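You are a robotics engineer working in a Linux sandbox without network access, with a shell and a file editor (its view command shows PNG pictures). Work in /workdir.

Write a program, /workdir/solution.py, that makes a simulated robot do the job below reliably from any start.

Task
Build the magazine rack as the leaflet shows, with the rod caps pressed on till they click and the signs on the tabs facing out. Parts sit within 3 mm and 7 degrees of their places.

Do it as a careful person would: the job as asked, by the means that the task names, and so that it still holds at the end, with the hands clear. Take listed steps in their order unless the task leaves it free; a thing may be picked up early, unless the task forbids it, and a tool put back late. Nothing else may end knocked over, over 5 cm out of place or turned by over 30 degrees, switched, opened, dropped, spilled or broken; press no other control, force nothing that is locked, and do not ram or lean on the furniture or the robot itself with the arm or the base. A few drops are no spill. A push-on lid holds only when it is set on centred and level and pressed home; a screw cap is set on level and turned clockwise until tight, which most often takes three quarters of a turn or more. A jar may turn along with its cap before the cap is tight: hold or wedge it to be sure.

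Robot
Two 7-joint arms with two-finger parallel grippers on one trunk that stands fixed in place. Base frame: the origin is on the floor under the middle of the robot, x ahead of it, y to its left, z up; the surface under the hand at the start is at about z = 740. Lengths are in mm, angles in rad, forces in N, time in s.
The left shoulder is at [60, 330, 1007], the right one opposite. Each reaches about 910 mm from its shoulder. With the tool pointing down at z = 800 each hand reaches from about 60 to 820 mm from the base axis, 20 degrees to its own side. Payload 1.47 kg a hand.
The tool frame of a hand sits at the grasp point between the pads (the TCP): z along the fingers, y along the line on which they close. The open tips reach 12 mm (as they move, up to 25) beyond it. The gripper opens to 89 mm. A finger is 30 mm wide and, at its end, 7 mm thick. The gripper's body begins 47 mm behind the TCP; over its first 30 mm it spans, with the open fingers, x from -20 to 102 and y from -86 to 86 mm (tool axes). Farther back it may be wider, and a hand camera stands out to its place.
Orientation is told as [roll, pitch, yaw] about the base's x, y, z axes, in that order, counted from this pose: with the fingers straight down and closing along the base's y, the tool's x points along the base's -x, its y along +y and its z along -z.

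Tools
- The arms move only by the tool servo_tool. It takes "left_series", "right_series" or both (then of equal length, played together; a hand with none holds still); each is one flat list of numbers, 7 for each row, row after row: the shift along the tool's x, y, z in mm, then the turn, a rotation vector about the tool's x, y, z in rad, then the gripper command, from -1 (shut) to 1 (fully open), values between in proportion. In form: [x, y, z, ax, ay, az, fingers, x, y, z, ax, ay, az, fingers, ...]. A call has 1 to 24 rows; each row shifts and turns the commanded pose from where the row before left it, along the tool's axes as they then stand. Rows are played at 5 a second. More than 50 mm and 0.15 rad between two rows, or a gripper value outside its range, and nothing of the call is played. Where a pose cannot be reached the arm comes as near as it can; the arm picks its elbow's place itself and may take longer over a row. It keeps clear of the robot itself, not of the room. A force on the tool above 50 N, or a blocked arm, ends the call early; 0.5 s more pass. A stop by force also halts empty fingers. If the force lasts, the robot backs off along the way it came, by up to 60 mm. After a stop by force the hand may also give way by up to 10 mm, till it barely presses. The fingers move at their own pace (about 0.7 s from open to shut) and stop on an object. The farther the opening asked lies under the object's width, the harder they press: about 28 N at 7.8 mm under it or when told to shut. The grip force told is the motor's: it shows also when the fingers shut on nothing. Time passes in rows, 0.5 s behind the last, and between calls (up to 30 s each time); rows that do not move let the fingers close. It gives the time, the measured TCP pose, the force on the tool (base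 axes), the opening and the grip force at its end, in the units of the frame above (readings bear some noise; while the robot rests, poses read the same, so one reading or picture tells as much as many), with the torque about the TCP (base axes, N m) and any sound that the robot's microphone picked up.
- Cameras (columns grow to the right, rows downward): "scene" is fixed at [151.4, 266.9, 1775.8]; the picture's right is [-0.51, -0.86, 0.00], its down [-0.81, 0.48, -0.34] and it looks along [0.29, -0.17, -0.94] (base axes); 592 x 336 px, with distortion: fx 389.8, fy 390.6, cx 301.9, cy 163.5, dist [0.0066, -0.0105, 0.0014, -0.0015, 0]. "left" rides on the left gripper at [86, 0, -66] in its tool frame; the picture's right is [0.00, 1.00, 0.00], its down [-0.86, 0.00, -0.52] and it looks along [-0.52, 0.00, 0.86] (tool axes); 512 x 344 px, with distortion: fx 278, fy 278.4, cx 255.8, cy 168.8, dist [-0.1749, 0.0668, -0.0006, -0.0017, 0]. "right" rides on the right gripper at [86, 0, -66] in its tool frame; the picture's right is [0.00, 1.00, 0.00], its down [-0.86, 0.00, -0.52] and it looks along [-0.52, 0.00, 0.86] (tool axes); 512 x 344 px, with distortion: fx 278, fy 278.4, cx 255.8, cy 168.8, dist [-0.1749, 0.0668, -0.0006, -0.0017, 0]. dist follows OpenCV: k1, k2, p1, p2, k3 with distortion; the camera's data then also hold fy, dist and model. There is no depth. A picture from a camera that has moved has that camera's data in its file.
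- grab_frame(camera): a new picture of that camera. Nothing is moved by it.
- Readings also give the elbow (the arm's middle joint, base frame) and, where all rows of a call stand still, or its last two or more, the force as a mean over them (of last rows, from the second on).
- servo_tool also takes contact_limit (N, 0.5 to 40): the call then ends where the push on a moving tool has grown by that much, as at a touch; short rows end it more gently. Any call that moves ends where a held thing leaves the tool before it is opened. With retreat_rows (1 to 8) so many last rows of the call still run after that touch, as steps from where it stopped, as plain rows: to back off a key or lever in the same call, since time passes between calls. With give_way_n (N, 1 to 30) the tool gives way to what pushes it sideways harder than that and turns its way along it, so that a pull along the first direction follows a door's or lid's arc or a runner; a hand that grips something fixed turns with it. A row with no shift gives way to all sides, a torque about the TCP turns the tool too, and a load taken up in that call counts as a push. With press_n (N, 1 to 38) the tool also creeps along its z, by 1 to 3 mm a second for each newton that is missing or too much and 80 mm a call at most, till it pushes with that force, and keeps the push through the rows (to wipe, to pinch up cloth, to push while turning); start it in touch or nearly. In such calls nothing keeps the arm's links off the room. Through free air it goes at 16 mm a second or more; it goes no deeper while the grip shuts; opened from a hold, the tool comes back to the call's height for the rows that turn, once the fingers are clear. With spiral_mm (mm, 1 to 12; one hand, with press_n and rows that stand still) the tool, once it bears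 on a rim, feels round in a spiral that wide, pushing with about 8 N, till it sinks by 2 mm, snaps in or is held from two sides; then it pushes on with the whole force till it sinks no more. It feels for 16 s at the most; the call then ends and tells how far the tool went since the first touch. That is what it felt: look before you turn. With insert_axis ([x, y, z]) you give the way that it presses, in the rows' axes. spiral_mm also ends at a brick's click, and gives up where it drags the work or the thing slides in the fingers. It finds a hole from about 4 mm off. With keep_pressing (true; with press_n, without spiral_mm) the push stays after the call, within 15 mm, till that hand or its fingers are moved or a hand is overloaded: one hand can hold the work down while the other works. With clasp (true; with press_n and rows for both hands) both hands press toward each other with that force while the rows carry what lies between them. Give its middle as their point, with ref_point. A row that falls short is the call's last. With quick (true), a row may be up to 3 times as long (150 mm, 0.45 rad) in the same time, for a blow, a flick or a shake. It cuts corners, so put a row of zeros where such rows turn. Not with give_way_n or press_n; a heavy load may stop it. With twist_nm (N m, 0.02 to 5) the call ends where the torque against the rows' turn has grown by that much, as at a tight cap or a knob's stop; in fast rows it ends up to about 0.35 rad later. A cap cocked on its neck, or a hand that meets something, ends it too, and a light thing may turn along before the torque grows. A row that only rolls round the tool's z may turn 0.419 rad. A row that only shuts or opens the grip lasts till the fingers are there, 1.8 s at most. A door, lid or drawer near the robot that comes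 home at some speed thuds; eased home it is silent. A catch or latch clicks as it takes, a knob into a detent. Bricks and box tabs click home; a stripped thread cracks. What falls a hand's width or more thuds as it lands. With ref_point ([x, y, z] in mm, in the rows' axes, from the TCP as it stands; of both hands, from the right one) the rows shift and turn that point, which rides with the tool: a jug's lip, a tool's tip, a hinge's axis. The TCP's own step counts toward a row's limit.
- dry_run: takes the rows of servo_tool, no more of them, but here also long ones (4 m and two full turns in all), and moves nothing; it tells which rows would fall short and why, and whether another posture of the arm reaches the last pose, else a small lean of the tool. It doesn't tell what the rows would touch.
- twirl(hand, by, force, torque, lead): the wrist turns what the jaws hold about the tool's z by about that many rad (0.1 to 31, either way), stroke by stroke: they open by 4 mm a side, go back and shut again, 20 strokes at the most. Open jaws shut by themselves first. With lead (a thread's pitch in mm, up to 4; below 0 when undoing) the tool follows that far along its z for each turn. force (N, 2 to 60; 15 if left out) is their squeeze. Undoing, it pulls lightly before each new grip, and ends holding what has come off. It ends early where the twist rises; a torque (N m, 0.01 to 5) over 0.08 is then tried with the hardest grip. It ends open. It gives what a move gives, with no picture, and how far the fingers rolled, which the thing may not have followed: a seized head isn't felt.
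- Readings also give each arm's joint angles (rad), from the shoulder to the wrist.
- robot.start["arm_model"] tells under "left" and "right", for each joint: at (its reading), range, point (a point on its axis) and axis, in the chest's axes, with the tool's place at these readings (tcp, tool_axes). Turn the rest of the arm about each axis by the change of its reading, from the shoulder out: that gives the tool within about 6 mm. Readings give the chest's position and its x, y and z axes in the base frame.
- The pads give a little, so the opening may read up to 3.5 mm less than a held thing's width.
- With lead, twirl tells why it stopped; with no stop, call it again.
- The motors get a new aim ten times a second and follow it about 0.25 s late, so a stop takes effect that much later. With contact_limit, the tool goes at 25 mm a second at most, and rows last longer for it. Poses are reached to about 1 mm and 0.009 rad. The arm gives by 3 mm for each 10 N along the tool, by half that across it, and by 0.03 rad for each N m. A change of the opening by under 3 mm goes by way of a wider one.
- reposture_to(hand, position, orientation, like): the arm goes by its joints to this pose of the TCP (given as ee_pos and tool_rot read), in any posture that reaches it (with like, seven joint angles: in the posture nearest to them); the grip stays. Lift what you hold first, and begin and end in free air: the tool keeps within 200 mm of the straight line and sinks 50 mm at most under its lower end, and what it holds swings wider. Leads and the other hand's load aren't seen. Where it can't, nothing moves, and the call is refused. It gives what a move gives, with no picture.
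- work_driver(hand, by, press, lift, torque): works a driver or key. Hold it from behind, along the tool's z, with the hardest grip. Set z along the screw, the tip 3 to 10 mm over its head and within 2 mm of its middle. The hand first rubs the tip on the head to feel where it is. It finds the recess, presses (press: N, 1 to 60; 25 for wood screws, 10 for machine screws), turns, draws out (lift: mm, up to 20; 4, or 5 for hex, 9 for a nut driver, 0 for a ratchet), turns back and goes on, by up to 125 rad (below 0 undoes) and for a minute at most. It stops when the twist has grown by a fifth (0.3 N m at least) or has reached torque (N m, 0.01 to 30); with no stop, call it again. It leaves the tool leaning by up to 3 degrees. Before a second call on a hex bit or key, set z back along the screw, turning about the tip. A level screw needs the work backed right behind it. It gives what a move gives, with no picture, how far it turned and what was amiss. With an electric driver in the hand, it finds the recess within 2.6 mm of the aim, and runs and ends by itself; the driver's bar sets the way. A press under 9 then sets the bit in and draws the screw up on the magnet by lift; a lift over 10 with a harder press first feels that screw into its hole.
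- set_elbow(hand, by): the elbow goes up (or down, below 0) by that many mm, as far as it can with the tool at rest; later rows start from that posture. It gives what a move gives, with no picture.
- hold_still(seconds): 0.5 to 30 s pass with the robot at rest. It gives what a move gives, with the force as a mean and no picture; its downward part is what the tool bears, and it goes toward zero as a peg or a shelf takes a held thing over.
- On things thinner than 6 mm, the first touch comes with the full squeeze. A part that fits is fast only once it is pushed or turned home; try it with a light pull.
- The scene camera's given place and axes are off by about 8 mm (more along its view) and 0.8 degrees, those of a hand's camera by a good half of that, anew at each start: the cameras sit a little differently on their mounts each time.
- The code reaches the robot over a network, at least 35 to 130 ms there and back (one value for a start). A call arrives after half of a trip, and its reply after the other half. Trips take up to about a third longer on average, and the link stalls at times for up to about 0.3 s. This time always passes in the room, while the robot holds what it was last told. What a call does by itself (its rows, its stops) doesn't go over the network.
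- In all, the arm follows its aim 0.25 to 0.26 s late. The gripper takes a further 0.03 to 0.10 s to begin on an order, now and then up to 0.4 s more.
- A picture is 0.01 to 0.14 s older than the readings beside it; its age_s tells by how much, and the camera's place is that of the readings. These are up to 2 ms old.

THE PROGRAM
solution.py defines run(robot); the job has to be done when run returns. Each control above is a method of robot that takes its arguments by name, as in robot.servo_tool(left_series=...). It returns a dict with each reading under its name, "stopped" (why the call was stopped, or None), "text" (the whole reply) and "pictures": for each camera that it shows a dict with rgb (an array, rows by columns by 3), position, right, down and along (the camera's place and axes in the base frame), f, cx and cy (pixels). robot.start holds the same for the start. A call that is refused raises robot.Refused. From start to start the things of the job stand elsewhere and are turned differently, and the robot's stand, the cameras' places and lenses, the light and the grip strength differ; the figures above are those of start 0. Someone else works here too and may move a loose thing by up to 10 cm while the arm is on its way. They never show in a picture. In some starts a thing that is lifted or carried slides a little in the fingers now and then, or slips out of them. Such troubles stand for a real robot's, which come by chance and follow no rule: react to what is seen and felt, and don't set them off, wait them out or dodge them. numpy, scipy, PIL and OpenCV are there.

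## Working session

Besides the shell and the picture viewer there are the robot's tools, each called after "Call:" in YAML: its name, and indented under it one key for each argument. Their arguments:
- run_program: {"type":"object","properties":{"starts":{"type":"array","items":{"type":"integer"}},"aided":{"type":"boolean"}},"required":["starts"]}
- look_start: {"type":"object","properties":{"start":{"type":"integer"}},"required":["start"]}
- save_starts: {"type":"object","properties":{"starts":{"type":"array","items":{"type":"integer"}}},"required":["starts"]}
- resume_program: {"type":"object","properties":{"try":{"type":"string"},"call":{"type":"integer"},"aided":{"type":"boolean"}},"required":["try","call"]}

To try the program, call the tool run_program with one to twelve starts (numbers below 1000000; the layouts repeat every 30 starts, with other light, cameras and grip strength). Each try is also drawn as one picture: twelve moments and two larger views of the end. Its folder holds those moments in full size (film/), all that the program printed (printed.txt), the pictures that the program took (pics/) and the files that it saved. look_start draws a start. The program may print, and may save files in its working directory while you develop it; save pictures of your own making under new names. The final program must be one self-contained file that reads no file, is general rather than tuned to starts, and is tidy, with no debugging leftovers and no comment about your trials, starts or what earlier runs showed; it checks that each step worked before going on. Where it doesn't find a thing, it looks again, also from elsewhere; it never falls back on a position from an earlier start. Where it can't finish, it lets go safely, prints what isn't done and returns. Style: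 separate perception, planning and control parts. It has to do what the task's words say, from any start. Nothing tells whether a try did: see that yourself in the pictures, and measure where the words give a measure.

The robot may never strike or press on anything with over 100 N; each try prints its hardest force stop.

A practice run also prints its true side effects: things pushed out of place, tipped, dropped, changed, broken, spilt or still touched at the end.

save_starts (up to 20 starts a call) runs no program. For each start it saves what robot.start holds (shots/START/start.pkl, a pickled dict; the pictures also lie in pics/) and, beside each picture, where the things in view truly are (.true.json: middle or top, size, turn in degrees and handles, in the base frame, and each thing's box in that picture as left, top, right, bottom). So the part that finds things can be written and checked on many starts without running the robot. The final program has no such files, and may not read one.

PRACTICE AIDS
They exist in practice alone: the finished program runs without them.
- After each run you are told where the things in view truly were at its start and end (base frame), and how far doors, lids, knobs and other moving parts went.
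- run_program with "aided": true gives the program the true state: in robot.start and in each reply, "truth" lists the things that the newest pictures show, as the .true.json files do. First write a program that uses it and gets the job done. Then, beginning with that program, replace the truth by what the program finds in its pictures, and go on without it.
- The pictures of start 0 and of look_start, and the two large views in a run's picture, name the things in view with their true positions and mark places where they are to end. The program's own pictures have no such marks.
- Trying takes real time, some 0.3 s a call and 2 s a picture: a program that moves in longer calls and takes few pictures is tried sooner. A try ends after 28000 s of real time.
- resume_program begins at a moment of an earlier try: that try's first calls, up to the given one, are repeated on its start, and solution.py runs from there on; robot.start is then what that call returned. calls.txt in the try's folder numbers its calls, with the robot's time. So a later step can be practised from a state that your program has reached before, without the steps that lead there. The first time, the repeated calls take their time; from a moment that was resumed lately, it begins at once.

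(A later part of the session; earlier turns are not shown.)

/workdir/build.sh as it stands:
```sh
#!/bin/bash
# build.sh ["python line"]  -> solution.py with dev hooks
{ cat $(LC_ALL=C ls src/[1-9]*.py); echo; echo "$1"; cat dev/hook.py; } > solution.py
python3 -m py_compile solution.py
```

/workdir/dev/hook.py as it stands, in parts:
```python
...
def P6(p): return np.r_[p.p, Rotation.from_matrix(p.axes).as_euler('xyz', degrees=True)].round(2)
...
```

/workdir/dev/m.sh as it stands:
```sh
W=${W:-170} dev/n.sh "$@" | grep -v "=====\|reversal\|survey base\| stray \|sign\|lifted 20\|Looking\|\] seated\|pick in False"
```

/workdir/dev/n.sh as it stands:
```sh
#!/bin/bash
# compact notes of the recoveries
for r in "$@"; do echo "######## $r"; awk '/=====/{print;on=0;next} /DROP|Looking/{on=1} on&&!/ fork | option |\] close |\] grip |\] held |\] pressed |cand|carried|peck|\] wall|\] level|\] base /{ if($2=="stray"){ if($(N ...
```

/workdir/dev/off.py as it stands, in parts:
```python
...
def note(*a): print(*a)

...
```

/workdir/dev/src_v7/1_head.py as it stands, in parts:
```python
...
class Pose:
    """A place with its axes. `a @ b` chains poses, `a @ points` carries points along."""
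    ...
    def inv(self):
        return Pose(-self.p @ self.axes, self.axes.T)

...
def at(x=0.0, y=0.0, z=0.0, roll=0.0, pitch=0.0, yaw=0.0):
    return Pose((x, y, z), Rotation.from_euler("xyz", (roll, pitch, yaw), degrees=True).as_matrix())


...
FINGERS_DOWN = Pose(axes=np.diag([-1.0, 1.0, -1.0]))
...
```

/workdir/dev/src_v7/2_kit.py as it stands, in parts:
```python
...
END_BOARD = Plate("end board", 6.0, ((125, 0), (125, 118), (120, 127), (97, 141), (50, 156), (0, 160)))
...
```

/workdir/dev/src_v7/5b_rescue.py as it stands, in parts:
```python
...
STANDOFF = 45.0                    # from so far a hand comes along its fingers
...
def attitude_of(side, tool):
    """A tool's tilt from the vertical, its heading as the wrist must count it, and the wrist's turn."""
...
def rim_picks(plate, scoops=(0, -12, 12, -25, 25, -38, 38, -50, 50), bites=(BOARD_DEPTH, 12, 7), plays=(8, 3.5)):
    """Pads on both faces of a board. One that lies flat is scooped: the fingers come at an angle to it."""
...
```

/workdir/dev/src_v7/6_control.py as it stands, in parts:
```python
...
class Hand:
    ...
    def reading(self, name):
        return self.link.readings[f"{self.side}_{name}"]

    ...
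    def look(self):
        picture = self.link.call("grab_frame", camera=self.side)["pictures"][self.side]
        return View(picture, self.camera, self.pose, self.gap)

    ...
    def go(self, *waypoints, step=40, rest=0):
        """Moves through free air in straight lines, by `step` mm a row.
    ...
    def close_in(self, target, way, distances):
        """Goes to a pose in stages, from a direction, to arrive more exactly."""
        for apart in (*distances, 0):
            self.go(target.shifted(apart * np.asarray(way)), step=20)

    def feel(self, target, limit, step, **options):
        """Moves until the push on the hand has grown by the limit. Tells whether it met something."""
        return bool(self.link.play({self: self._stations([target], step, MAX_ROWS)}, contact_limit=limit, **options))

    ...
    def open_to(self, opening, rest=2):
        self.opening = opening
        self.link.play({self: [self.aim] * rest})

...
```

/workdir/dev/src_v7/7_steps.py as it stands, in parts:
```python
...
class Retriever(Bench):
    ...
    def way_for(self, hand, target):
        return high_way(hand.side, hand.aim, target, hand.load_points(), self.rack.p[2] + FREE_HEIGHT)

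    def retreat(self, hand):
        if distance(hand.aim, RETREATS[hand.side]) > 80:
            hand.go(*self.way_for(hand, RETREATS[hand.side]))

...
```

View /workdir/runs/036_start41/film.png

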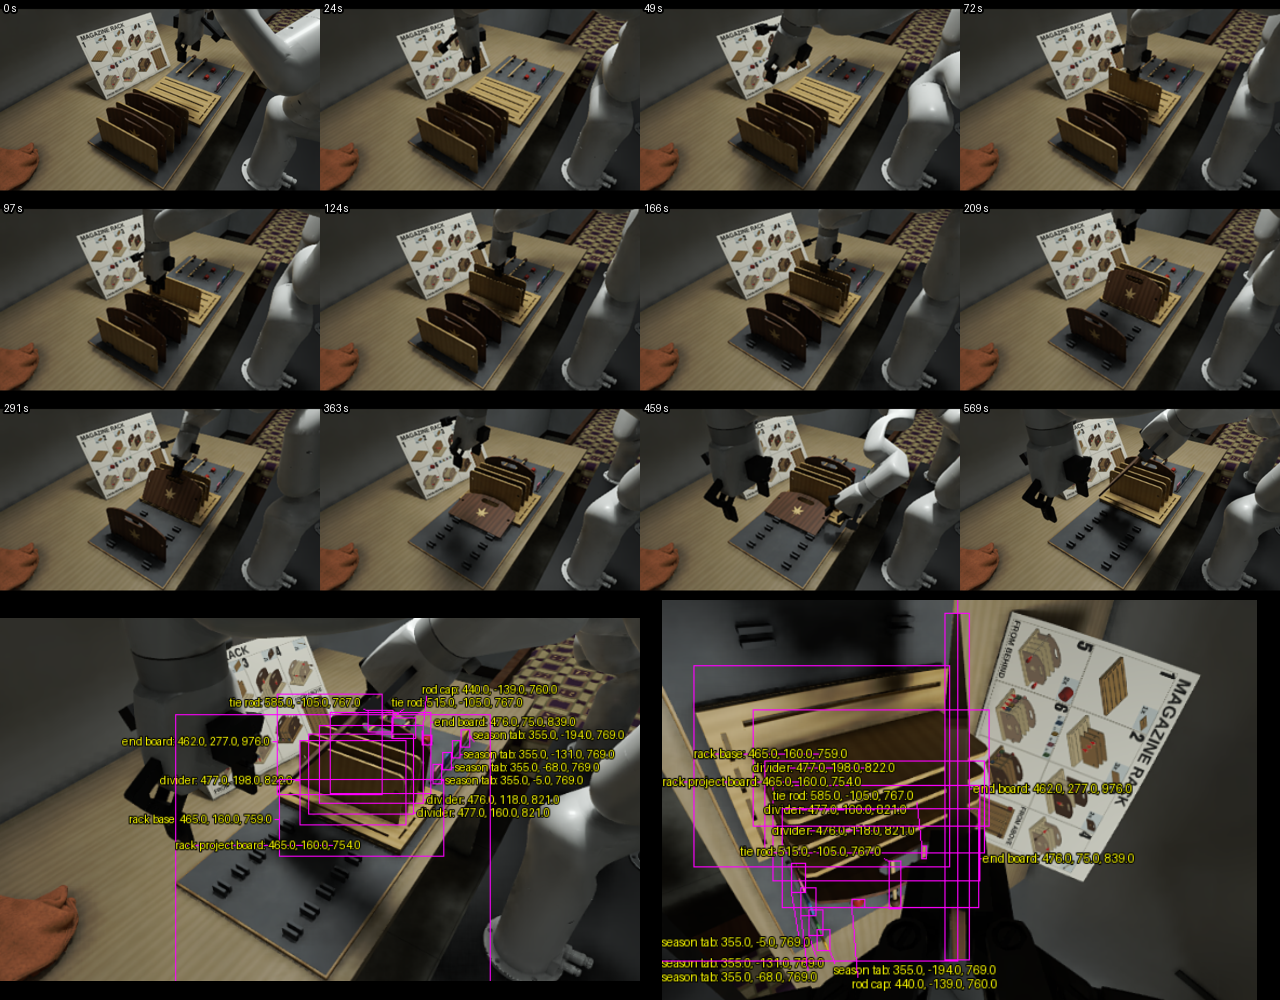

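```bash
cd /workdir && dev/m.sh 035_start1 035_start5 035_start10 035_start29 | cut -c1-150; awk '$1>=170 && $1<=187' runs/035_start1/trace.txt | cut -c1-170
```

```text
######## 035_start1
[86] DROP divider [424.94 295.2 922.84 0. -0.02 0.21]
[129] strays [('divider', [12.66, 84.1, 19.23, 23.8, 0.1, -0.01])]
[166] pick left after 35 grasp [-136. 0. 44. 0. -30. 0.] open 22 axis [ 0.5 0.35 -0.79] at [-123. 66. 60.]
[174] pick shut 5.8 [0.1, 4.6, 2.3]
[176] pick lifted 10 False 5.8 [0.3, -0.4, -1.6] [0.01, 0.11, -0.03]
[178] handover left 0 [131.23 0. 67.9 0. -65. 180. ] [ 400. 134.24 1027.36 0. -47.5 -90. ] [ 400. -113.9 1130.05 -0. -47.5 90. ]
[186] taken False [-0.85 -0.02 1.04 -0.05 0. 0.06] 0.2 [0.0, -0.3, 0.6] [-0.02, 0.0, 0.02]
[190] Stopped at: divider 3, since the left hand did not get through: out of reach.
######## 035_start5
[80] strays []
[123] DROP divider [474.99 60.47 794.5 -0.06 0.18 0.03]
[165] strays [('divider', [11.37, 0.39, 10.19, 0.18, 0.11, -0.0])]
[167] pick left after 0 grasp [ 0. 0. 130. 0. 0. 180.] open 22 axis [-0. 0. -1.] at [ 12. -0. 141.]
[175] pick shut 6.2 [0.6, 0.1, 0.5]
[177] pick lifted 10 False 6.2 [-1.2, 0.1, -0.7] [0.02, 0.0, -0.01]
[218] DROP divider [481.39 18.25 777.55 0.11 -2.64 -0.09]
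[261] strays [('divider', [16.26, -42.08, 15.14, 0.06, -2.2, -0.02])]
[263] pick left after 0 grasp [ 0. 0. 130. 0. 0. 180.] open 22 axis [ 0.04 0. -1. ] at [ 11. -42. 146.]
[271] pick shut 5.9 [-0.6, -0.4, 0.1]
[273] pick lifted 10 False 5.9 [0.1, -0.9, -0.8] [0.01, 0.01, -0.02]
[320] strays [('divider', [23.66, -53.97, 32.67, 89.53, 4.49, -5.68])]
[326] pick right after 4 grasp [-130. 0. 85. 0. -90. 0.] open 40 axis [ 0.73 -0.08 -0.68] at [-106. -126. 53.]
[334] pick shut 19.4 [0.4, -0.4, 1.2]
[336] pick lifted 146 False 6.1 [0.1, 0.2, -1.4] [0.01, 0.15, 0.02]
[338] handover right 0 [ 0. 0. 132.5 0. 0. 180. ] [ 400. -202.97 1172.63 0. -45. 90. ] [ 400. -76.64 1113.47 0. -45. -90. ]
[346] taken False [-0.06 -0.1 0.44 0.11 -0.01 -0.01] 5.8 [-0.2, -0.2, 0.3] [0.05, -0.04, -0.02]
[392] DROP end board [469. 220.4 923.22 0. 0. -0.32]
[434] strays [('end board', [6.52, 158.9, 17.2, -68.38, 0.13, 0.01]), ('rod', [132.02, -348.88, 24.6, -0.44, 10.64, 5.36])]
[438] pick right after 2 grasp [-130. 0. 45. -180. 90. 0.] open 40 axis [ 0.79 0.23 -0.57] at [-116. 197. 44.]
[446] pick shut 19.2 [-0.7, -0.5, 3.2]
[448] pick lifted 143 False 5.9 [0.7, -1.2, -0.6] [-0.1, 0.15, -0.02]
[450] handover right 0 [ 0. 0. 167.5 0. 0. 180. ] [ 400. -229.74 1140.82 -0. 45. -90. ] [ 400. -49.73 1134.05 0. -45. -90. ]
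[458] taken False [ 0.02 -0.04 -0.7 0.19 0.1 0.25] 0.1 [-0.1, 1.2, -0.5] [0.01, 0.0, 0.01]
[504] lacking end board 1
[504] lacking rod 1
[504] strays []
[541] lacking end board 1
[541] lacking rod 1
[541] strays [('rod', [49.9, -350.01, 22.41, 4.11, 10.65, 1.53])]
[579] lacking end board 1
[579] strays []
[579] Stopped at: end board 1, since the end board is nowhere to be seen.
######## 035_start10
[47] DROP divider [530.22 103.19 775.98 0.17 -2.5 0.09]
[89] strays [('divider', [11.89, 42.32, 10.19, 3.81, 0.06, 0.02])]
[91] pick left after 0 grasp [ 0. 0. 130. 0. 0. 180.] open 22 axis [-0. 0.07 -1. ] at [ 12. 34. 140.]
[99] pick shut 5.9 [0.2, -1.3, 0.6]
[101] pick lifted 11 False 5.9 [-0.5, -0.3, -1.5] [-0.02, 0.01, 0.02]
[138] DROP divider [514.66 222.9 834.14 0. 0.15 0.09]
[180] strays []
[203] DROP divider [531.14 59.94 776.52 -0.11 -2.64 -0.02]
[245] strays [('divider', [16.39, -0.06, 15.19, 0.0, -2.27, -0.03])]
[247] pick left after 0 grasp [ 0. 0. 130. 0. 0. 180.] open 22 axis [ 0.04 0. -1. ] at [ 11. -0. 146.]
[255] pick shut 6.0 [-0.3, -0.4, -0.1]
[257] pick lifted 10 False 6.0 [0.1, -0.4, -0.6] [-0.01, -0.01, 0.03]
[294] DROP divider [516.77 224.08 893.61 -0.23 0.15 0.09]
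[337] strays [('divider', [1.81, 166.87, 17.72, 80.75, -0.01, 0.02])]
[339] pick right after 0 grasp [-138. 0. 25. 0. -90. 0.] open 41 axis [ 0.64 -0.12 -0.76] at [-123. 145. 37.]
[347] pick shut 16.2 [-3.1, -0.3, 2.1]
[349] pick lifted 190 False 6.1 [0.1, 0.7, -1.1] [0.02, 0.05, -0.01]
[353] handover right -25 [ 0. 0. 132.5 0. 0. 180. ] [ 362.95 -219.64 1136.36 0. -45. 65. ] [ 437.05 -60.73 1113.04 0. -45. -115. ]
[396] lacking rod 1
[396] lacking rod cap 1
[396] lacking green tab 1
[396] lacking blue tab 1
[396] strays [('divider', [-25.61, -338.76, 34.33, -90.69, 6.54, -3.69]), ('rod cap', [-24.89, -230.7, 17.44, -6.56, -4.32, 1.11])]
[398] pick right after 0 grasp [-130. 0. 65. -180. 90. 0.] open 40 axis [ 0.71 -0.05 -0.7 ] at [-142. -266. 58.]
[406] pick shut 19.5 [1.4, -0.3, 2.5]
[408] pick lifted 143 False 6.0 [-0.3, 0.7, -0.8] [0.04, 0.1, 0.03]
[410] handover right 0 [ 0. 0. 132.5 0. 0. 180. ] [ 400. -210.25 1157.61 -0. 45. -90. ] [ 400. -70.21 1113.04 -0. -45. -90. ]
[417] taken False [ 0.61 -0.35 -1.25 0.03 -0.18 -0.08] 6.2 [0.7, 0.3, -0.6] [-0.02, 0.04, 0.1]
[431] afresh [-0.75 0. 1.3 -0. -0.08 0. ] 6.2
[468] DROP end board [531.51 -24.26 774.07 -0. -2.45 0.32]
[510] strays [('end board', [14.83, -85.39, 19.7, -23.54, -0.45, -0.12])]
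[512] pick left after 0 grasp [ 0. 0. 166. 0. 0. 180.] open 22 axis [ 0.01 -0.4 -0.92] at [ 14. -19. 171.]
[520] pick shut 6.1 [-0.6, -2.9, 1.0]
[522] pick lifted 10 False 6.1 [-0.1, -0.3, -1.6] [0.07, 0.0, 0.0]
[533] afresh [-0.74 0. 0.39 0. 0.15 0. ] 6.1
######## 035_start29
[172] strays []
[189] DROP end board [464.84 397.3 923.01 0. 0.09 0.02]
[231] strays [('end board', [0.71, 185.38, -0.26, 0.15, 0.14, -0.24])]
[233] pick left after 0 grasp [ 0. 0. 166. 0. 0. 180.] open 22 axis [-0. 0. -1.] at [ 1. 185. 165.]
[241] pick shut 5.9 [-0.6, 0.0, -0.8]
[243] pick lifted 10 False 5.9 [-0.1, 0.6, -1.0] [-0.02, 0.01, -0.03]
[286] strays [('end board', [-0.1, 232.69, 0.01, 0.01, 0.14, -0.15])]
[288] pick left after 0 grasp [ 0. 0. 166. 0. 0. 180.] open 22 axis [-0. 0. -1.] at [ 0. 233. 166.]
[296] pick shut 6.4 [0.8, -0.1, 0.2]
[298] pick lifted 10 False 6.4 [-0.4, 0.4, -0.5] [-0.01, -0.02, 0.02]
[374] strays [('end board', [4.75, 305.06, 19.55, 90.37, 0.07, -0.43])]
[391] pick left after 15 grasp [ 0. 0. -13. 180. 0. 180.] open 41 axis [-0. -0.64 -0.77] at [ 5. 304. 36.]
[396] pick in True [ 0.75 -1.06 -0.79 -0.18 -0. -0.1 ] [-0.5, 0.2, 1.4]
[399] pick shut 10.3 [-0.4, 1.5, 2.0]
[401] pick lifted 123 False 0.0 [-0.5, 0.3, -0.1] [0.03, 0.02, -0.03]
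[439] strays [('end board', [4.67, 390.6, 19.57, 90.55, 0.07, -0.01])]
[441] pick left after 0 grasp [ 0. 0. 178. 0. 0. 180.] open 35 axis [-0. 0.65 -0.76] at [ 5. 225. 36.]
[449] pick shut 3.6 [-1.7, -2.6, 10.2]
[489] strays [('end board', [6.59, 400.03, 19.64, 90.61, 0.06, -0.38])]
[491] pick left after 0 grasp [ 0. 0. 178. 0. 0. 180.] open 35 axis [ 0. 0.65 -0.76] at [ 6. 235. 36.]
[498] pick shut 0.0 [0.0, -0.2, -0.2]
[536] strays [('end board', [3.44, 409.84, 19.64, 90.57, 0.18, 1.26])]
[538] pick left after 0 grasp [ 0. 0. 178. 0. 0. 180.] open 35 axis [-0.02 0.65 -0.76] at [ 7. 244. 36.]
[546] pick shut 9.9 [-0.5, -1.3, 2.0]
[548] pick lifted 124 True 0.0 [-1.4, 0.4, -0.3] [0.01, -0.01, -0.02]
[586] strays [('end board', [7.69, 341.42, 19.63, 90.47, 0.12, 0.02])]
[607] pick right after 19 grasp [-134. 0. 150. 0. -50. 0.] open 58 axis [ 0.49 0.42 -0.76] at [-113. 202. 41.]
[615] pick shut 0.0 [0.1, 0.0, 0.8]
[655] strays [('end board', [12.34, 344.3, 19.76, 90.55, 0.12, -0.74])]
[681] pick right after 24 grasp [-143. 0. 107. 0. -40. 0.] open 58 axis [ 0.42 0.49 -0.76] at [-121. 252. 41.]
[689] pick shut 0.0 [-0.1, 0.4, 1.3]
[729] strays [('end board', [24.87, 349.28, 19.53, 90.59, 0.17, -1.15])]
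[743] pick right after 12 grasp [-67. 0. 175. 0. -50. 0.] open 58 axis [ 0.5 0.41 -0.76] at [-32. 186. 40.]
[749] pick in True [ -0.07 0.13 -14.69 0.04 0.23 -0.04] [1.0, -0.7, 1.5]
[751] pick shut 0.1 [-0.4, 0.8, 0.0]
[792] strays [('end board', [24.93, 349.18, 19.73, 90.45, 0.15, -1.16])]
[810] pick right after 16 grasp [-134. 0. 150. 0. -50. 0.] open 58 axis [ 0.5 0.41 -0.76] at [-99. 212. 41.]
[818] pick shut 0.0 [-0.1, -0.5, 0.3]
[820] Stopped at: end board 2, since the end board could not be got back.
170 servo  t269.5 l n1 [279.2, 267.3, 828.1] [ 27.1 -27.2 -13.2] F[0.3, -0.1, 0.3] T[0.01, 0.0, 0.0] g22.7 e1196
171 servo {'contact_limit': 4} t272.7 l n13 [291.7, 275.4, 809.2] [ 27.  -27.2 -12.7] F[0.3, -0.5, 1.0] T[0.02, 0.02, 0.03] g22.7 e1182
172 servo  t274.1 l n3 [291.6, 275.7, 809.3] [ 26.9 -27.2 -12.7] F[-0.5, 1.3, 2.2] T[-0.04, -0.01, 0.03] g9.5 e1181
173 servo  t275.6 l n3 [291.7, 276.4, 809.4] [ 26.7 -27.3 -12.4] F[-0.1, 4.7, 2.1] T[-0.19, -0.05, 0.07] g5.8 e1180
174 servo  t276.6 l n2 [291.7, 276.3, 809.4] [ 26.7 -27.3 -12.4] F[0.1, 4.6, 2.3] T[-0.15, -0.04, 0.07] g5.8 e1180
175 servo {'contact_limit': 15} t278.0 l n4 [292.2, 275.8, 827.9] [ 26.9 -27.1 -12.7] F[0.0, -0.6, -2.0] T[-0.03, 0.1, -0.03] g5.8 e1163
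176 servo {'contact_limit': 15} t279.1 l n2 [292.5, 275.7, 836.4] [ 26.9 -27.1 -12.6] F[0.3, -0.4, -1.6] T[0.01, 0.11, -0.03] g5.8 e1162
177 dry_r  every row is in reach
178 dry_r  every row is in reach
179 servo  t285.8 l n24 [344.2, 208.7, 1150.5] [ -6.5  18.4 123.8] F[-0.5, 0.1, -1.2] T[-0.05, -0.03, 0.02] g5.8 e1212
180 servo  t291.0 l n23 [400.7, 134.7, 1026.6] [  0.1 -47.6 -90. ] F[0.5, 0.4, -2.4] T[0.15, 0.03, -0.03] g5.8 e1272
181 servo  t294.8 r n16 [401.5, -171.3, 1184.0] [  0.1 -47.3  90. ] F[-0.3, -0.3, -0.2] T[-0.01, 0.02, -0.04] g40.0 e1292
182 servo  t295.9 r n2 [401.4, -152.3, 1166.1] [  0.  -47.4  90.1] F[-0.5, 0.1, -0.3] T[0.03, 0.03, 0.0] g40.0 e1287
183 servo  t296.7 r n1 [402.0, -144.2, 1159.3] [  0.1 -47.4  90.1] F[0.0, 0.2, -0.3] T[-0.03, -0.01, -0.03] g40.0 e1289
184 servo  t297.5 r n1 [401.3, -135.2, 1150.5] [  0.1 -47.4  90.1] F[-0.7, 0.1, 0.1] T[0.01, -0.01, 0.03] g40.0 e1290
185 servo {'contact_limit': 4} t300.4 r n11 [400.9, -111.8, 1129.6] [  0.  -47.4  90.1] F[0.9, -0.2, -0.1] T[-0.02, -0.03, -0.01] g40.0 e1284
186 servo  t302.2 r n4 [400.9, -111.9, 1129.6] [  0.  -47.4  90.1] F[0.0, -0.3, 0.6] T[-0.02, 0.0, 0.02] g0.2 e1284
187 servo  t304.0 r n4 [400.9, -111.9, 1129.6] [  0.  -47.4  90.1] F[-0.3, -0.2, 0.7] T[0.0, 0.0, 0.0] g39.9 e1284
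```

```bash
cd /workdir && ls runs/035_start1 runs/035_start1/film; awk '$1>=188' runs/035_start1/trace.txt | cut -c1-250; awk '$1>=353 && $1<=362' runs/035_start10/trace.txt | cut -c1-250
```

```text
runs/035_start1:
calls.txt
film
film.png
log.pk
notes.txt
pics
printed.txt
solution.py
trace.txt

runs/035_start1/film:
00_0s.png
01_21s.png
02_40s.png
03_64s.png
04_80s.png
05_98s.png
06_115s.png
07_136s.png
08_166s.png
09_240s.png
10_286s.png
11_318s.png
188 servo  t305.9 r n6 [400.4, -171.4, 1184.5] [ -0.1 -47.4  90.1] F[-0.2, 0.0, -0.3] T[-0.03, -0.02, -0.02] g39.9 e1291
189 servo  t309.7 r n16 [450.2, -598.3, 1077.4] [ 0.1 -0.1 90. ] F[-0.9, 0.0, 0.0] T[-0.04, -0.01, 0.01] g39.9 e1298
190 servo  t313.6 l n22 [579.0, -31.7, 1099.1] [   1.1    0.1 -178. ] F[0.2, 0.2, -0.7] T[-0.03, -0.06, 0.0] g5.8 e1165 left hand out of reach, approached as far as the arm can: row 16 (row 16: the arm is stretched; short by 5.0 mm and 0.035 rad)
191 servo  t317.4 l n15 [552.3, -52.4, 966.1] [   1.2    0.8 -179.5] F[12.0, -0.1, 28.7] T[-0.12, -0.26, 0.0] g5.8 e1225
192 servo  t318.3 r n1 [450.0, -598.1, 1077.6] [ 0.   0.  89.9] F[0.2, -0.4, 0.2] T[-0.03, -0.01, -0.02] g39.9 e1303
353 dry_r  every row is in reach
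354 servo  t558.1 r n24 [373.6, -48.1, 1177.8] [-32.6  12.5 146.1] F[1.0, 0.3, -1.3] T[-0.09, 0.07, 0.01] g6.1 e1265
355 servo  t561.2 r n15 [364.6, -203.0, 1142.0] [-10.7 -42.3  78.4] F[0.2, -0.4, 0.2] T[0.06, -0.02, 0.0] g0.0 e1236 heard: thud stopped in row 13 (right hand): the held thing left the tool; the commanded pose is now the measured one
356 servo  t562.7 r n2 [364.4, -201.4, 1142.1] [-10.7 -42.2  78.6] F[-0.5, 0.7, -0.3] T[-0.01, 0.0, -0.03] g41.2 e1236
357 servo  t563.7 r n2 [364.4, -201.4, 1142.1] [-10.7 -42.2  78.6] F[0.9, -0.2, 0.1] T[0.01, -0.03, -0.01] g41.2 e1236
358 servo  t564.5 l n1 [398.9, 601.4, 1080.0] [  0.    0.1 179.9] F[0.0, 0.6, 0.3] T[-0.02, -0.01, 0.01] g88.8 e1301
359 servo  t565.3 r n1 [364.4, -201.4, 1142.1] [-10.7 -42.2  78.6] F[-0.5, 0.2, 0.0] T[-0.03, 0.0, -0.03] g41.2 e1236
360 servo  t569.3 r n16 [453.3, -600.7, 1085.5] [-0.6  0.4 90.5] F[1.0, 0.1, -0.3] T[0.04, -0.02, -0.02] g41.2 e1301
361 servo  t571.5 l n8 [432.7, 478.2, 1068.2] [  -0.1   31.  -179.8] F[0.0, 0.2, -0.2] T[0.02, 0.04, 0.0] g88.8 e1260
362 dry_r  every row is in reach
```

View /workdir/runs/035_start1/film.png

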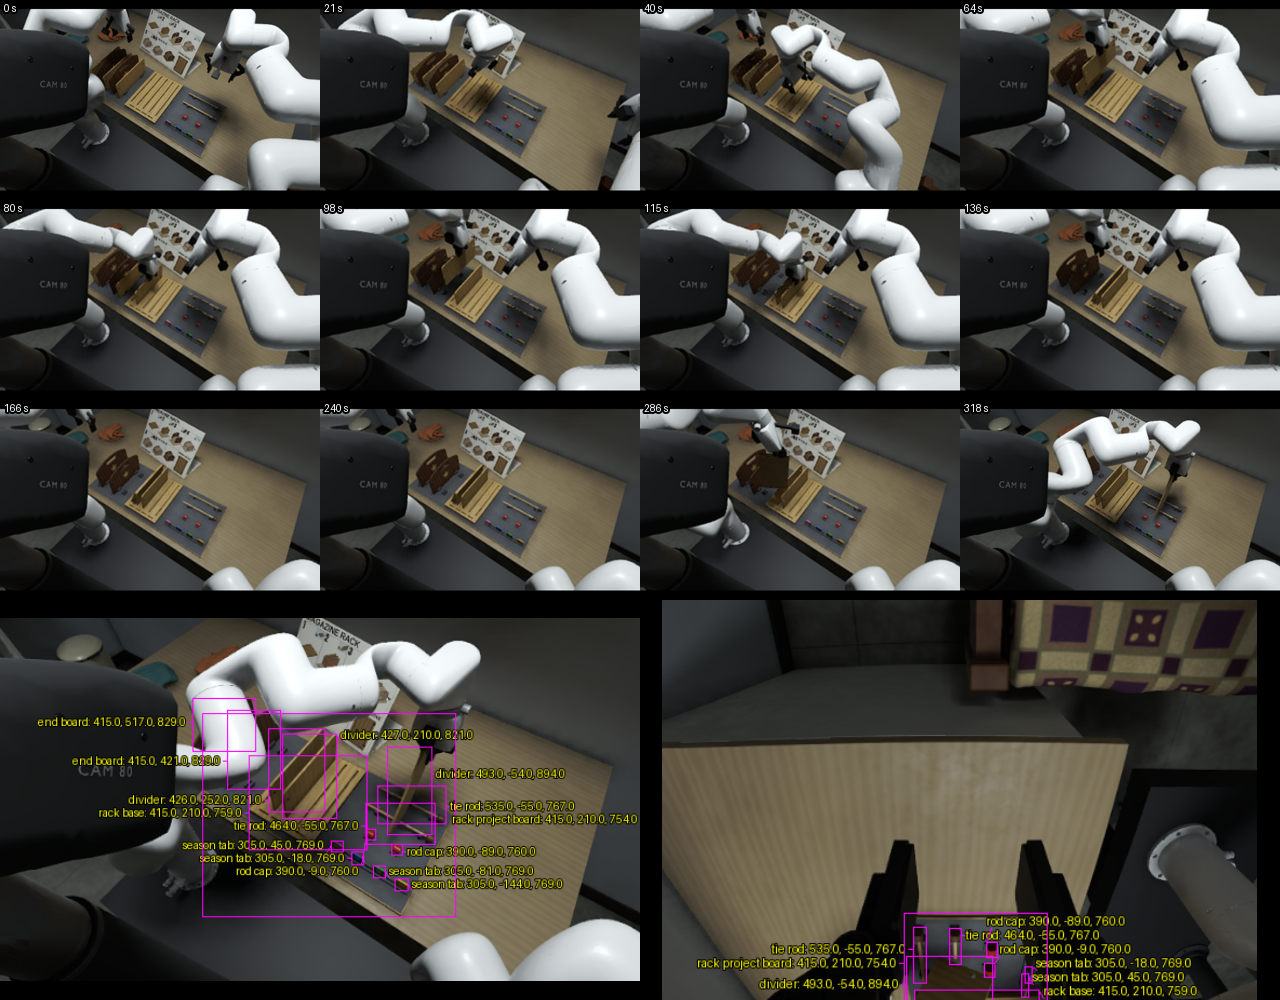

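```bash
cd /workdir && ./build.sh "import warnings; warnings.filterwarnings('ignore','Gimbal')
FROM=('035_start29',374,'end board 2')
def EXTRA(self):
    self.look_from(self.left, viewpoint((0,230,0),400,180,80))"; awk '$1>=394 && $1<=401 || $1>=444 && $1<=450|| $1>=494 && $1<=499' runs/035_start29/trace.txt | cut -c1-150
```

```text
394 servo  t633.0 l n1 [470.6, 537.7, 811.1] [ 39.8  -0.1 179.8] F[0.1, -0.3, -0.7] T[-0.04, -0.01, 0.01] g40.9 e1158
395 servo  t633.9 l n1 [469.6, 530.9, 803.3] [ 39.8  -0.1 179.8] F[-0.6, 0.1, 0.4] T[0.0, 0.02, 0.0] g40.9 e1162
396 servo {'contact_limit': 4} t637.4 l n13 [469.9, 515.9, 784.2] [ 39.8  -0.1 179.7] F[-0.5, 0.2, 1.4] T[-0.01, 0.0, 0.01] g40.9 e1155 stopped in row
397 servo  t639.0 l n3 [470.3, 516.9, 785.0] [ 40.    0.  179.8] F[-0.1, 1.6, 2.7] T[-0.1, 0.03, -0.03] g12.5 e1155
398 servo  t640.3 l n3 [470.5, 516.2, 785.6] [ 40.2   0.1 179.8] F[0.8, 0.6, 2.6] T[-0.25, 0.0, 0.04] g10.3 e1154
399 servo  t641.3 l n2 [470.5, 516.2, 785.6] [ 40.2   0.1 179.8] F[-0.4, 1.5, 2.0] T[-0.24, 0.03, -0.01] g10.3 e1154
400 servo {'contact_limit': 15} t642.7 l n4 [469.5, 515.4, 805.3] [ 40.    0.  179.8] F[-0.4, -1.5, 0.8] T[-0.11, 0.09, 0.0] g8.8 e1163
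401 servo {'contact_limit': 15} t648.1 l n24 [470.2, 514.6, 928.6] [ 39.7   0.1 179.8] F[-0.5, 0.3, -0.1] T[0.03, 0.02, -0.03] g0.0 e1208
444 servo  t734.5 l n1 [468.6, 412.6, 810.9] [ -40.6   -0.1 -179.9] F[-0.5, 0.2, -0.6] T[0.01, 0.02, 0.02] g35.6 e1279
445 servo  t735.3 l n1 [468.5, 419.1, 804.1] [ -40.6   -0.1 -179.8] F[0.2, -0.7, -0.7] T[-0.01, -0.02, 0.02] g35.6 e1277
446 servo {'contact_limit': 4} t738.5 l n13 [468.1, 435.6, 784.1] [ -40.5    0.  -179.8] F[-0.2, -0.1, 0.0] T[0.04, 0.01, 0.01] g35.6 e1269
447 servo  t740.1 l n3 [468.6, 434.5, 784.8] [ -40.7    0.  -179.9] F[-0.5, -1.0, 3.2] T[0.1, 0.01, 0.03] g12.7 e1269
448 servo  t741.6 l n3 [470.1, 432.8, 787.3] [ -40.9    0.  -179.9] F[-2.2, -3.7, 10.8] T[0.12, 0.06, 0.04] g3.6 e1274
449 servo  t747.5 l n2 [470.3, 433.1, 787.3] [ -41.     0.1 -179.9] F[-1.7, -2.6, 10.2] T[0.09, 0.08, 0.01] g3.6 e1274
450 servo {'contact_limit': 15} t748.6 l n4 [468.2, 434.7, 789.8] [ -40.8   -0.1 -179.9] F[-0.1, -0.3, 1.2] T[-0.01, 0.04, -0.01] g0.1 e1275 stopped i
494 servo  t835.6 l n1 [469.1, 420.7, 811.3] [-40.6   0.1 179.8] F[-0.4, 0.0, 0.7] T[-0.01, 0.0, -0.01] g35.8 e1285
495 servo  t836.4 l n1 [469.1, 427.9, 803.9] [-40.6   0.1 179.7] F[0.3, 0.8, 1.0] T[0.01, 0.02, -0.01] g35.8 e1281
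496 servo {'contact_limit': 4} t839.7 l n13 [468.6, 444.4, 785.4] [-40.6   0.  179.7] F[0.0, 0.8, -0.5] T[0.03, -0.01, 0.0] g35.8 e1274
497 servo  t841.3 l n3 [468.6, 444.3, 785.6] [-40.6   0.  179.7] F[-0.4, -0.6, -0.1] T[0.02, 0.0, 0.0] g10.2 e1276
498 servo  t842.5 l n3 [469.8, 443.2, 788.5] [-40.6   0.  179.7] F[0.0, -0.2, -0.2] T[-0.03, -0.02, 0.01] g0.0 e1273 stopped in row 1 (left hand): the
499 servo  t844.0 l n2 [469.8, 443.3, 788.5] [-40.6   0.  179.7] F[-0.1, -0.1, 0.3] T[-0.01, 0.0, 0.0] g34.9 e1273
```

Call:
resume_program:
  try: "035_start29"
  call: 374

```text
start 29: the program ran to its end; ended at 558 s after 4 calls; force stops 0; side effects: none; picture: runs/037_start29/film.png
truly, at the start (base frame, mm): end board middle [465.0, 517.0, 829.0], turned -90.0 degrees; divider middle [465.0, 565.0, 811.0], turned -90.0 degrees; divider middle [465.0, 469.0, 811.0], turned -90.0 degrees; divider middle [465.0, 373.0, 811.0], turned -90.0 degrees; end board middle [465.0, 421.0, 829.0], turned -90.0 degrees; tie rod middle [515.0, -55.0, 767.0], turned 0.0 degrees; tie rod middle [585.0, -55.0, 767.0], turned 0.0 degrees; season tab middle [355.0, -81.0, 769.0], turned -90.0 degrees; season tab middle [355.0, 45.0, 769.0], turned -90.0 degrees; season tab middle [355.0, -144.0, 769.0], turned -90.0 degrees; season tab middle [355.0, -18.0, 769.0], turned -90.0 degrees; rod cap middle [440.0, -9.0, 760.0], turned -90.0 degrees; rod cap middle [440.0, -89.0, 760.0], turned -90.0 degrees; rack base middle [465.0, 210.0, 759.0], turned -90.0 degrees; rack project board middle [465.0, 210.0, 754.0], turned -90.0 degrees
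truly, at the end (base frame, mm): end board middle [469.0, 435.0, 768.0], turned -120.0 degrees; divider middle [476.0, 168.0, 821.0], turned -90.0 degrees; divider middle [477.0, 210.0, 821.0], turned -90.0 degrees; divider middle [477.0, 252.0, 821.0], turned -90.0 degrees; end board middle [476.0, 126.0, 839.0], turned -90.0 degrees; tie rod middle [515.0, -55.0, 767.0], turned 0.0 degrees; tie rod middle [585.0, -55.0, 767.0], turned 0.0 degrees; season tab middle [355.0, -81.0, 769.0], turned -90.0 degrees; season tab middle [355.0, 45.0, 769.0], turned -90.0 degrees; season tab middle [355.0, -144.0, 769.0], turned -90.0 degrees; season tab middle [355.0, -18.0, 769.0], turned -90.0 degrees; rod cap middle [440.0, -9.0, 760.0], turned -90.0 degrees; rod cap middle [440.0, -89.0, 760.0], turned -90.0 degrees; rack base middle [465.0, 210.0, 759.0], turned -90.0 degrees; rack project board middle [465.0, 210.0, 754.0], turned -90.0 degrees; rack leaflet middle [817.0, 266.0, 873.0], turned -78.0 degrees
The rack is built.
```

```bash
cd /workdir && cat > /tmp/ex1.py <<'EOF'
import warnings; warnings.filterwarnings('ignore','Gimbal')
FROM=('035_start29',374,'end board 2')
def EXTRA(self):
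    pose = self.mat @ at(4.75, 305.06, 19.2, 90.0, 0.0, -0.43)
    hand = self.left
    self.retreat(self.right); self.retreat(hand)
    s = np.radians(50); bite, play = 11, 2.5
    picks = [p for p in rim_picks(END_BOARD, (50, -50), (bite,), (play,)) if abs(p.grasp.p[0]) < 1 and p.grasp.p[2] < 50 and p.grasp.axes[2, 2] > 0.99 and (pose @ p.tool).axes[2, 2] < 0]
    pick = min(picks, key=lambda p: abs(attitude_of('left', pose @ p.tool)[2]))
    tool = pose @ pick.tool
    note(P6(tool @ FINGERS_DOWN), pick.opening)
    hand.opening = pick.opening
    hand.go(*self.way_for(hand, tool @ at(z=-STANDOFF)))
    hand.go(tool @ at(z=-STANDOFF), step=10)
    hand.close_in(tool @ at(z=-15), -tool.axes[:, 2], (10,))
    met = hand.feel(tool, limit=4, step=2)
    note('in', met, P6(tool.inv() @ hand.pose), hand.reading('wrist_force')); hand.look()
    for o in (pick.opening - 3.5, pick.opening - 7, pick.opening - 10.5, pick.opening - 14, 0):
        hand.open_to(o, rest=3)
        note(round(o, 1), hand.gap, hand.reading('finger_force'), hand.reading('wrist_force'), hand.reading('torque')); hand.look()
    far = pose @ at(z=160)
    start = hand.aim
    for a in (5, 10, 20, 30, 40, 55):
        p = (far @ at(roll=a) @ far.inv() @ start).p
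        if p[2] < start.p[2]: p = (far @ at(roll=-a) @ far.inv() @ start).p
        hand.go(Pose(p, start.axes), step=5)
        note(a, hand.gap, hand.reading('wrist_force'), hand.reading('torque'))
    hand.look()
EOF
./build.sh "$(cat /tmp/ex1.py)"
```

```text
(no output)
```

Call:
resume_program:
  try: "035_start29"
  call: 374

```text
start 29: the program ran to its end; ended at 587 s after 26 calls; force stops 0; side effects: rack end1 is still touched; picture: runs/038_start29/film.png
truly, at the start (base frame, mm): end board middle [465.0, 517.0, 829.0], turned -90.0 degrees; divider middle [465.0, 565.0, 811.0], turned -90.0 degrees; divider middle [465.0, 469.0, 811.0], turned -90.0 degrees; divider middle [465.0, 373.0, 811.0], turned -90.0 degrees; end board middle [465.0, 421.0, 829.0], turned -90.0 degrees; tie rod middle [515.0, -55.0, 767.0], turned 0.0 degrees; tie rod middle [585.0, -55.0, 767.0], turned 0.0 degrees; season tab middle [355.0, -81.0, 769.0], turned -90.0 degrees; season tab middle [355.0, 45.0, 769.0], turned -90.0 degrees; season tab middle [355.0, -144.0, 769.0], turned -90.0 degrees; season tab middle [355.0, -18.0, 769.0], turned -90.0 degrees; rod cap middle [440.0, -9.0, 760.0], turned -90.0 degrees; rod cap middle [440.0, -89.0, 760.0], turned -90.0 degrees; rack base middle [465.0, 210.0, 759.0], turned -90.0 degrees; rack project board middle [465.0, 210.0, 754.0], turned -90.0 degrees
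truly, at the end (base frame, mm): end board middle [469.0, 384.0, 885.0], turned 90.0 degrees; divider middle [476.0, 168.0, 821.0], turned -90.0 degrees; divider middle [477.0, 210.0, 821.0], turned -90.0 degrees; divider middle [477.0, 252.0, 821.0], turned -90.0 degrees; end board middle [476.0, 126.0, 839.0], turned -90.0 degrees; tie rod middle [515.0, -55.0, 767.0], turned 0.0 degrees; tie rod middle [585.0, -55.0, 767.0], turned 0.0 degrees; season tab middle [355.0, -81.0, 769.0], turned -90.0 degrees; season tab middle [355.0, 45.0, 769.0], turned -90.0 degrees; season tab middle [355.0, -144.0, 769.0], turned -90.0 degrees; season tab middle [355.0, -18.0, 769.0], turned -90.0 degrees; rod cap middle [440.0, -9.0, 760.0], turned -90.0 degrees; rod cap middle [440.0, -89.0, 760.0], turned -90.0 degrees; rack base middle [465.0, 210.0, 759.0], turned -90.0 degrees; rack project board middle [465.0, 210.0, 754.0], turned -90.0 degrees; rack leaflet middle [817.0, 266.0, 873.0], turned -78.0 degrees
The rack is built.
```

```bash
cd /workdir && d=$(ls -d runs/* | tail -1); cat $d/notes.txt; ls $d/pics | tail -9
```

```text
[374] ===== extra
[375] [469.15 517.69 784.19  40.01   0.02 179.66] 26.094133395328193
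[380] in False [-0.05 -0.34  0.22  0.02  0.07 -0.11] [-0.3, 0.1, -0.1]
[382] 22.6 22.3 0.0 [-0.2, -0.4, 0.5] [0.01, 0.01, 0.03]
[384] 19.1 18.9 0.4 [-0.4, -0.5, -0.3] [-0.02, -0.01, -0.01]
[386] 15.6 15.8 2.7 [-0.4, 0.1, -0.5] [-0.02, 0.0, 0.01]
[388] 12.1 13.1 4.5 [-0.9, 0.2, 2.9] [-0.03, -0.03, 0.02]
[390] 0 10.4 28.3 [0.1, 1.6, 5.8] [-0.21, 0.13, -0.02]
[392] 5 9.2 [-0.3, -0.5, 0.4] [-0.14, 0.14, -0.05]
[393] 10 8.3 [-0.4, 0.0, -0.3] [-0.16, -0.1, 0.06]
[394] 20 7.1 [0.0, -0.3, 0.0] [-0.01, 0.04, 0.05]
[395] 30 6.5 [-0.1, -0.6, -1.2] [-0.01, -0.01, -0.01]
[396] 40 5.9 [0.4, -0.6, -1.0] [0.0, -0.05, 0.02]
[397] 55 5.9 [-0.3, 0.3, -1.3] [0.05, -0.02, 0.01]
431_left.png
433_left.json
433_left.png
435_left.json
435_left.png
437_left.json
437_left.png
445_left.json
445_left.png
```

```bash
cd /workdir && d=runs/038_start29; tail -7 $d/trace.txt | cut -c1-130; python3 - <<'EOF'
from PIL import Image
import glob
fs=sorted(glob.glob('/workdir/runs/038_start29/pics/*_left.png'))[-7:]
fs=[fs[0],fs[3],fs[5],fs[6]]
ims=[Image.open(f).crop((176,110,336,250)).resize((480,420),Image.LANCZOS) for f in fs]
o=Image.new('RGB',(960,840))
for i,m in enumerate(ims): o.paste(m,(i%2*480,i//2*420))
o=o.point(lambda v:min(255,int(255*(v/255)**0.6)))
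o.save('/tmp/a.png')
EOF
```

```text
394 servo  t578.9 l n6 [469.1, 503.1, 838.3] [ 40.1  -0.1 179.8] F[0.0, -0.3, 0.0] T[-0.01, 0.04, 0.05] g7.1 e1178
395 servo  t580.7 l n6 [469.1, 487.8, 863.8] [ 40.   -0.1 179.8] F[-0.1, -0.6, -1.2] T[-0.01, -0.01, -0.01] g6.5 e1191
396 servo  t582.6 l n6 [468.9, 469.9, 884.1] [ 40.   -0.1 179.8] F[0.4, -0.6, -1.0] T[0.0, -0.05, 0.02] g5.9 e1201
397 servo  t585.0 l n9 [467.6, 434.1, 908.9] [ 39.9  -0.1 179.8] F[-0.3, 0.3, -1.3] T[0.05, -0.02, 0.01] g5.9 e1216
398 grab_ {'camera': 'left'}
399 servo  t586.1 l n2 [469.0, 435.2, 974.2] [ 39.8  -0.1 179.9] F[0.5, 1.2, -1.0] T[0.04, 0.03, -0.04] g5.5 e1232
400 servo  t587.0 r n1 [446.1, -600.9, 1081.1] [ 0.   0.  89.8] F[0.3, 0.9, -0.8] T[-0.03, 0.03, 0.01] g88.9 e1301
```

View /tmp/a.png

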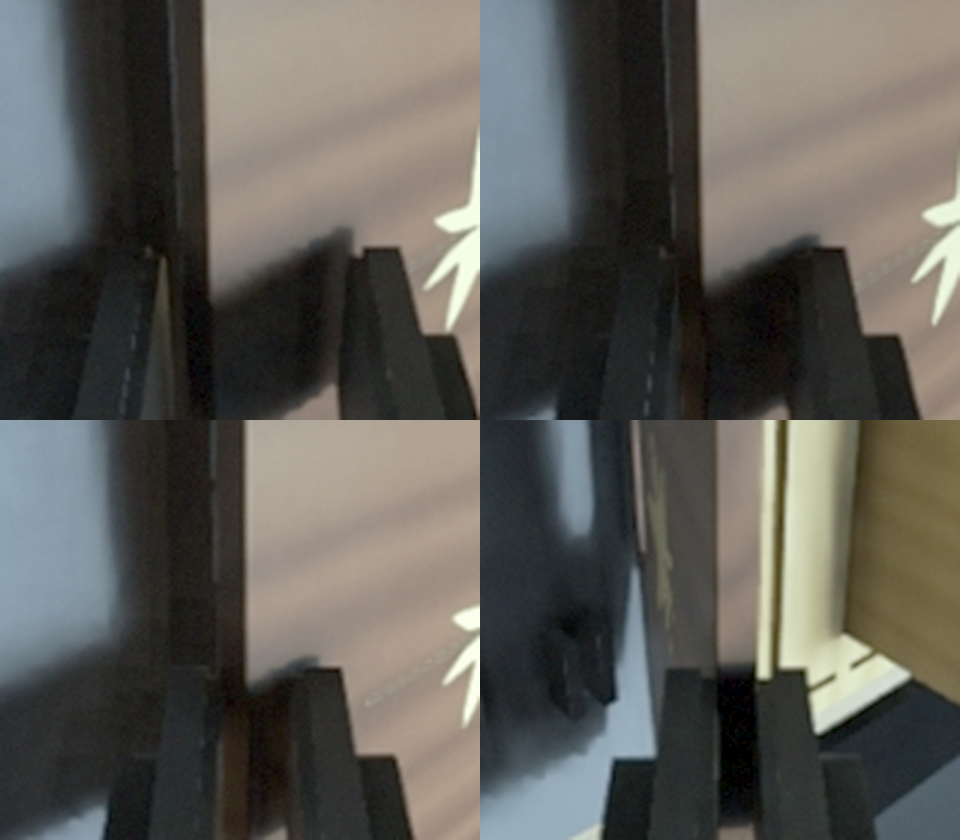

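```bash
cd /workdir && cat dev/off.py | head -70; sed -n 1,30p dev/kin.py
```

```text
# offline helpers
import glob,pickle,sys,time,os
exec(''.join(open(f).read() for f in sorted(glob.glob('/workdir/src/[1-9]*.py'))))
np.set_printoptions(precision=2,suppress=True,linewidth=200)
def P6(p): return np.r_[p.p,Rotation.from_matrix(p.axes).as_euler('xyz',degrees=True)].round(2)
def oldview(f,cam,h):
    p=pickle.load(open(f,'rb'));r=p['read']
    return View(p,cam,at(*r[h+'_ee_pos'],*np.degrees(r[h+'_tool_rot']))@FINGERS_DOWN,r[h+'_finger_gap'])
def draw(v,items=(),s=2,gam=.7,crop=None,label=''):
    im=(255*(np.clip(v.rgb,0,255)/255)**gam).astype(np.uint8)[...,::-1].copy(); im[v.free==0,0]=90
    im=cv2.resize(im,None,fx=s,fy=s,interpolation=cv2.INTER_CUBIC);allp=[]
    for k,(sh,po) in enumerate(items):
        px=v.project(sh.placed(po,v).points);allp.append(px)
        for u in ((px+.5)*s-.5): cv2.circle(im,(int(u[0]*16),int(u[1]*16)),12,[(0,255,0),(255,255,0),(255,0,255)][k%3],-1,cv2.LINE_AA,4)
    if crop and allp:
        a=np.concatenate(allp);lo=np.maximum(a.min(0)-crop,0)*s;hi=(a.max(0)+crop)*s; im=im[int(lo[1]):int(hi[1]),int(lo[0]):int(hi[0])].copy()
    if im.size==0: im=np.zeros((20,20,3),np.uint8)
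    cv2.putText(im,str(label),(2,12),0,.45,(0,255,255))
    return im
def pack(ims,cols,f='/tmp/a.png'):
    R=[]
    for k in range(0,len(ims),cols):
        r=ims[k:k+cols];h=max(i.shape[0] for i in r); R.append(np.hstack([np.pad(i,((0,h-i.shape[0]),(0,4),(0,0))) for i in r]))
    w=max(i.shape[1] for i in R); cv2.imwrite(f,np.vstack([np.pad(i,((0,4),(0,w-i.shape[1]),(0,0))) for i in R]))
def load(run):
    """views by call number"""
    log=pickle.load(open(f'/workdir/runs/{run}/log.pk','rb')); cams={'left':Camera(),'right':Camera()}; rd={}; V={}
    for i,(n,k,r) in enumerate(log):
        if isinstance(r,str): continue
        rd.update(r)
        if n=='grab_frame' and k['camera']!='scene':
            h=k['camera']; V[i]=View(r['pictures'][h],cams[h],at(*rd[h+'_ee_pos'],*np.degrees(rd[h+'_tool_rot']))@FINGERS_DOWN,rd[h+'_finger_gap']); V[i].side=h; V[i].gap=rd[h+'_finger_gap']
    for v in V.values(): v.update()
    return log,V
def note(*a): print(*a)

def calibrated(run):
    log,V=load(run); ks=sorted(V)[:10]; vs=[V[k] for k in ks]
    rack=calibrate(vs,find_base(vs[0]).pose).pose
    for v in V.values(): v.update(); v.free=v._free_of_fingers(v.gap)
    return log,V,rack
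ALLB={**{k:DIVIDER for k in (-1,0,1)},**{k:END_BOARD for k in (-2,2)}}
def calibrated_grey(run):
    log,V,rack=calibrated(run); mat=rack@at(z=-20); ks=sorted(V)
    for side in ('left','right'):
        vs=[V[k] for k in ks[:10] if V[k].side==side]; g=grey_of_mat(vs,mat)
        for k in ks[10:]:
            if V[k].side==side: V[k].rgb=(V[k].rgb/g).astype(np.float32); V[k]._slopes={}
    return log,V,rack,mat
def survey(name):
    vs,rack,mat,step=pickle.load(open(f'/workdir/dev/surv/{name}.pk','rb'))
    for v in vs: v.rgb=v.rgb.astype(np.float32)
    b=Builder.__new__(Builder); S=b.steps(); k=[s.name for s in S].index(step); b.built=[(s.part,s.place) for s in S[:k] if s.part]
    f=refit_base(nearest_views(vs,rack@(-80,0,0),4),b.base_shape(),rack)
    return vs,mat,(f.pose if f.quality>GOOD_FIT else rack),b.built,S[k]
import numpy as np, pickle
from scipy.spatial.transform import Rotation as Rot
from scipy.optimize import least_squares
R0=np.diag([-1.,1.,-1.])
def rpy(r=0,p=0,y=0): return Rot.from_euler('xyz',[r,p,y]).as_matrix()@R0
def deg(r=0,p=0,y=0): return rpy(*np.radians([r,p,y]))
class Kin:
    def __init__(s,start,h):
        m=start['arm_model'][h]; c=np.array(start['chest position'])
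        s.q0=np.array(m['at']); s.rng=np.array(m['range']); s.pt=np.array(m['point'])+c
        s.ax=np.array(m['axis']); s.ax/=np.linalg.norm(s.ax,axis=1)[:,None]
        s.tcp=np.array(m['tcp'])+c; s.R=Rot.from_matrix(np.array(m['tool_axes']).T).as_matrix()
    def fk(s,q):
        R=np.eye(3);t=np.zeros(3);P=[];A=[]
        for i in range(7):
            P.append(R@s.pt[i]+t);A.append(R@s.ax[i])
            Q=Rot.from_rotvec(s.ax[i]*(q[i]-s.q0[i])).as_matrix()
            t=t+R@(s.pt[i]-Q@s.pt[i]);R=R@Q
        return R@s.tcp+t,R@s.R,np.array(P),np.array(A)
    def ik(s,p,R,q,w=1.):
        def f(q):
            a,b,P,A=s.fk(q)
            return np.r_[a-p,300*Rot.from_matrix(b@R.T).as_rotvec(),w*0.01*(1400-P[3,2]),w*20*np.maximum(0,np.maximum(q-s.rng[:,1],s.rng[:,0]-q)+0.3)]
        r=least_squares(f,np.clip(q,s.rng[:,0]+.01,s.rng[:,1]-.01),bounds=(s.rng[:,0],s.rng[:,1]))
        return r.x,np.linalg.norm(r.fun[:6]),s.fk(r.x)[2]
if __name__=='__main__':
    np.set_printoptions(precision=2,suppress=True,linewidth=200)
    st=pickle.load(open('shots/0/start.pkl','rb'))
    K={h:Kin(st,h) for h in ('left','right')}
    for s in range(1,30,3):
```

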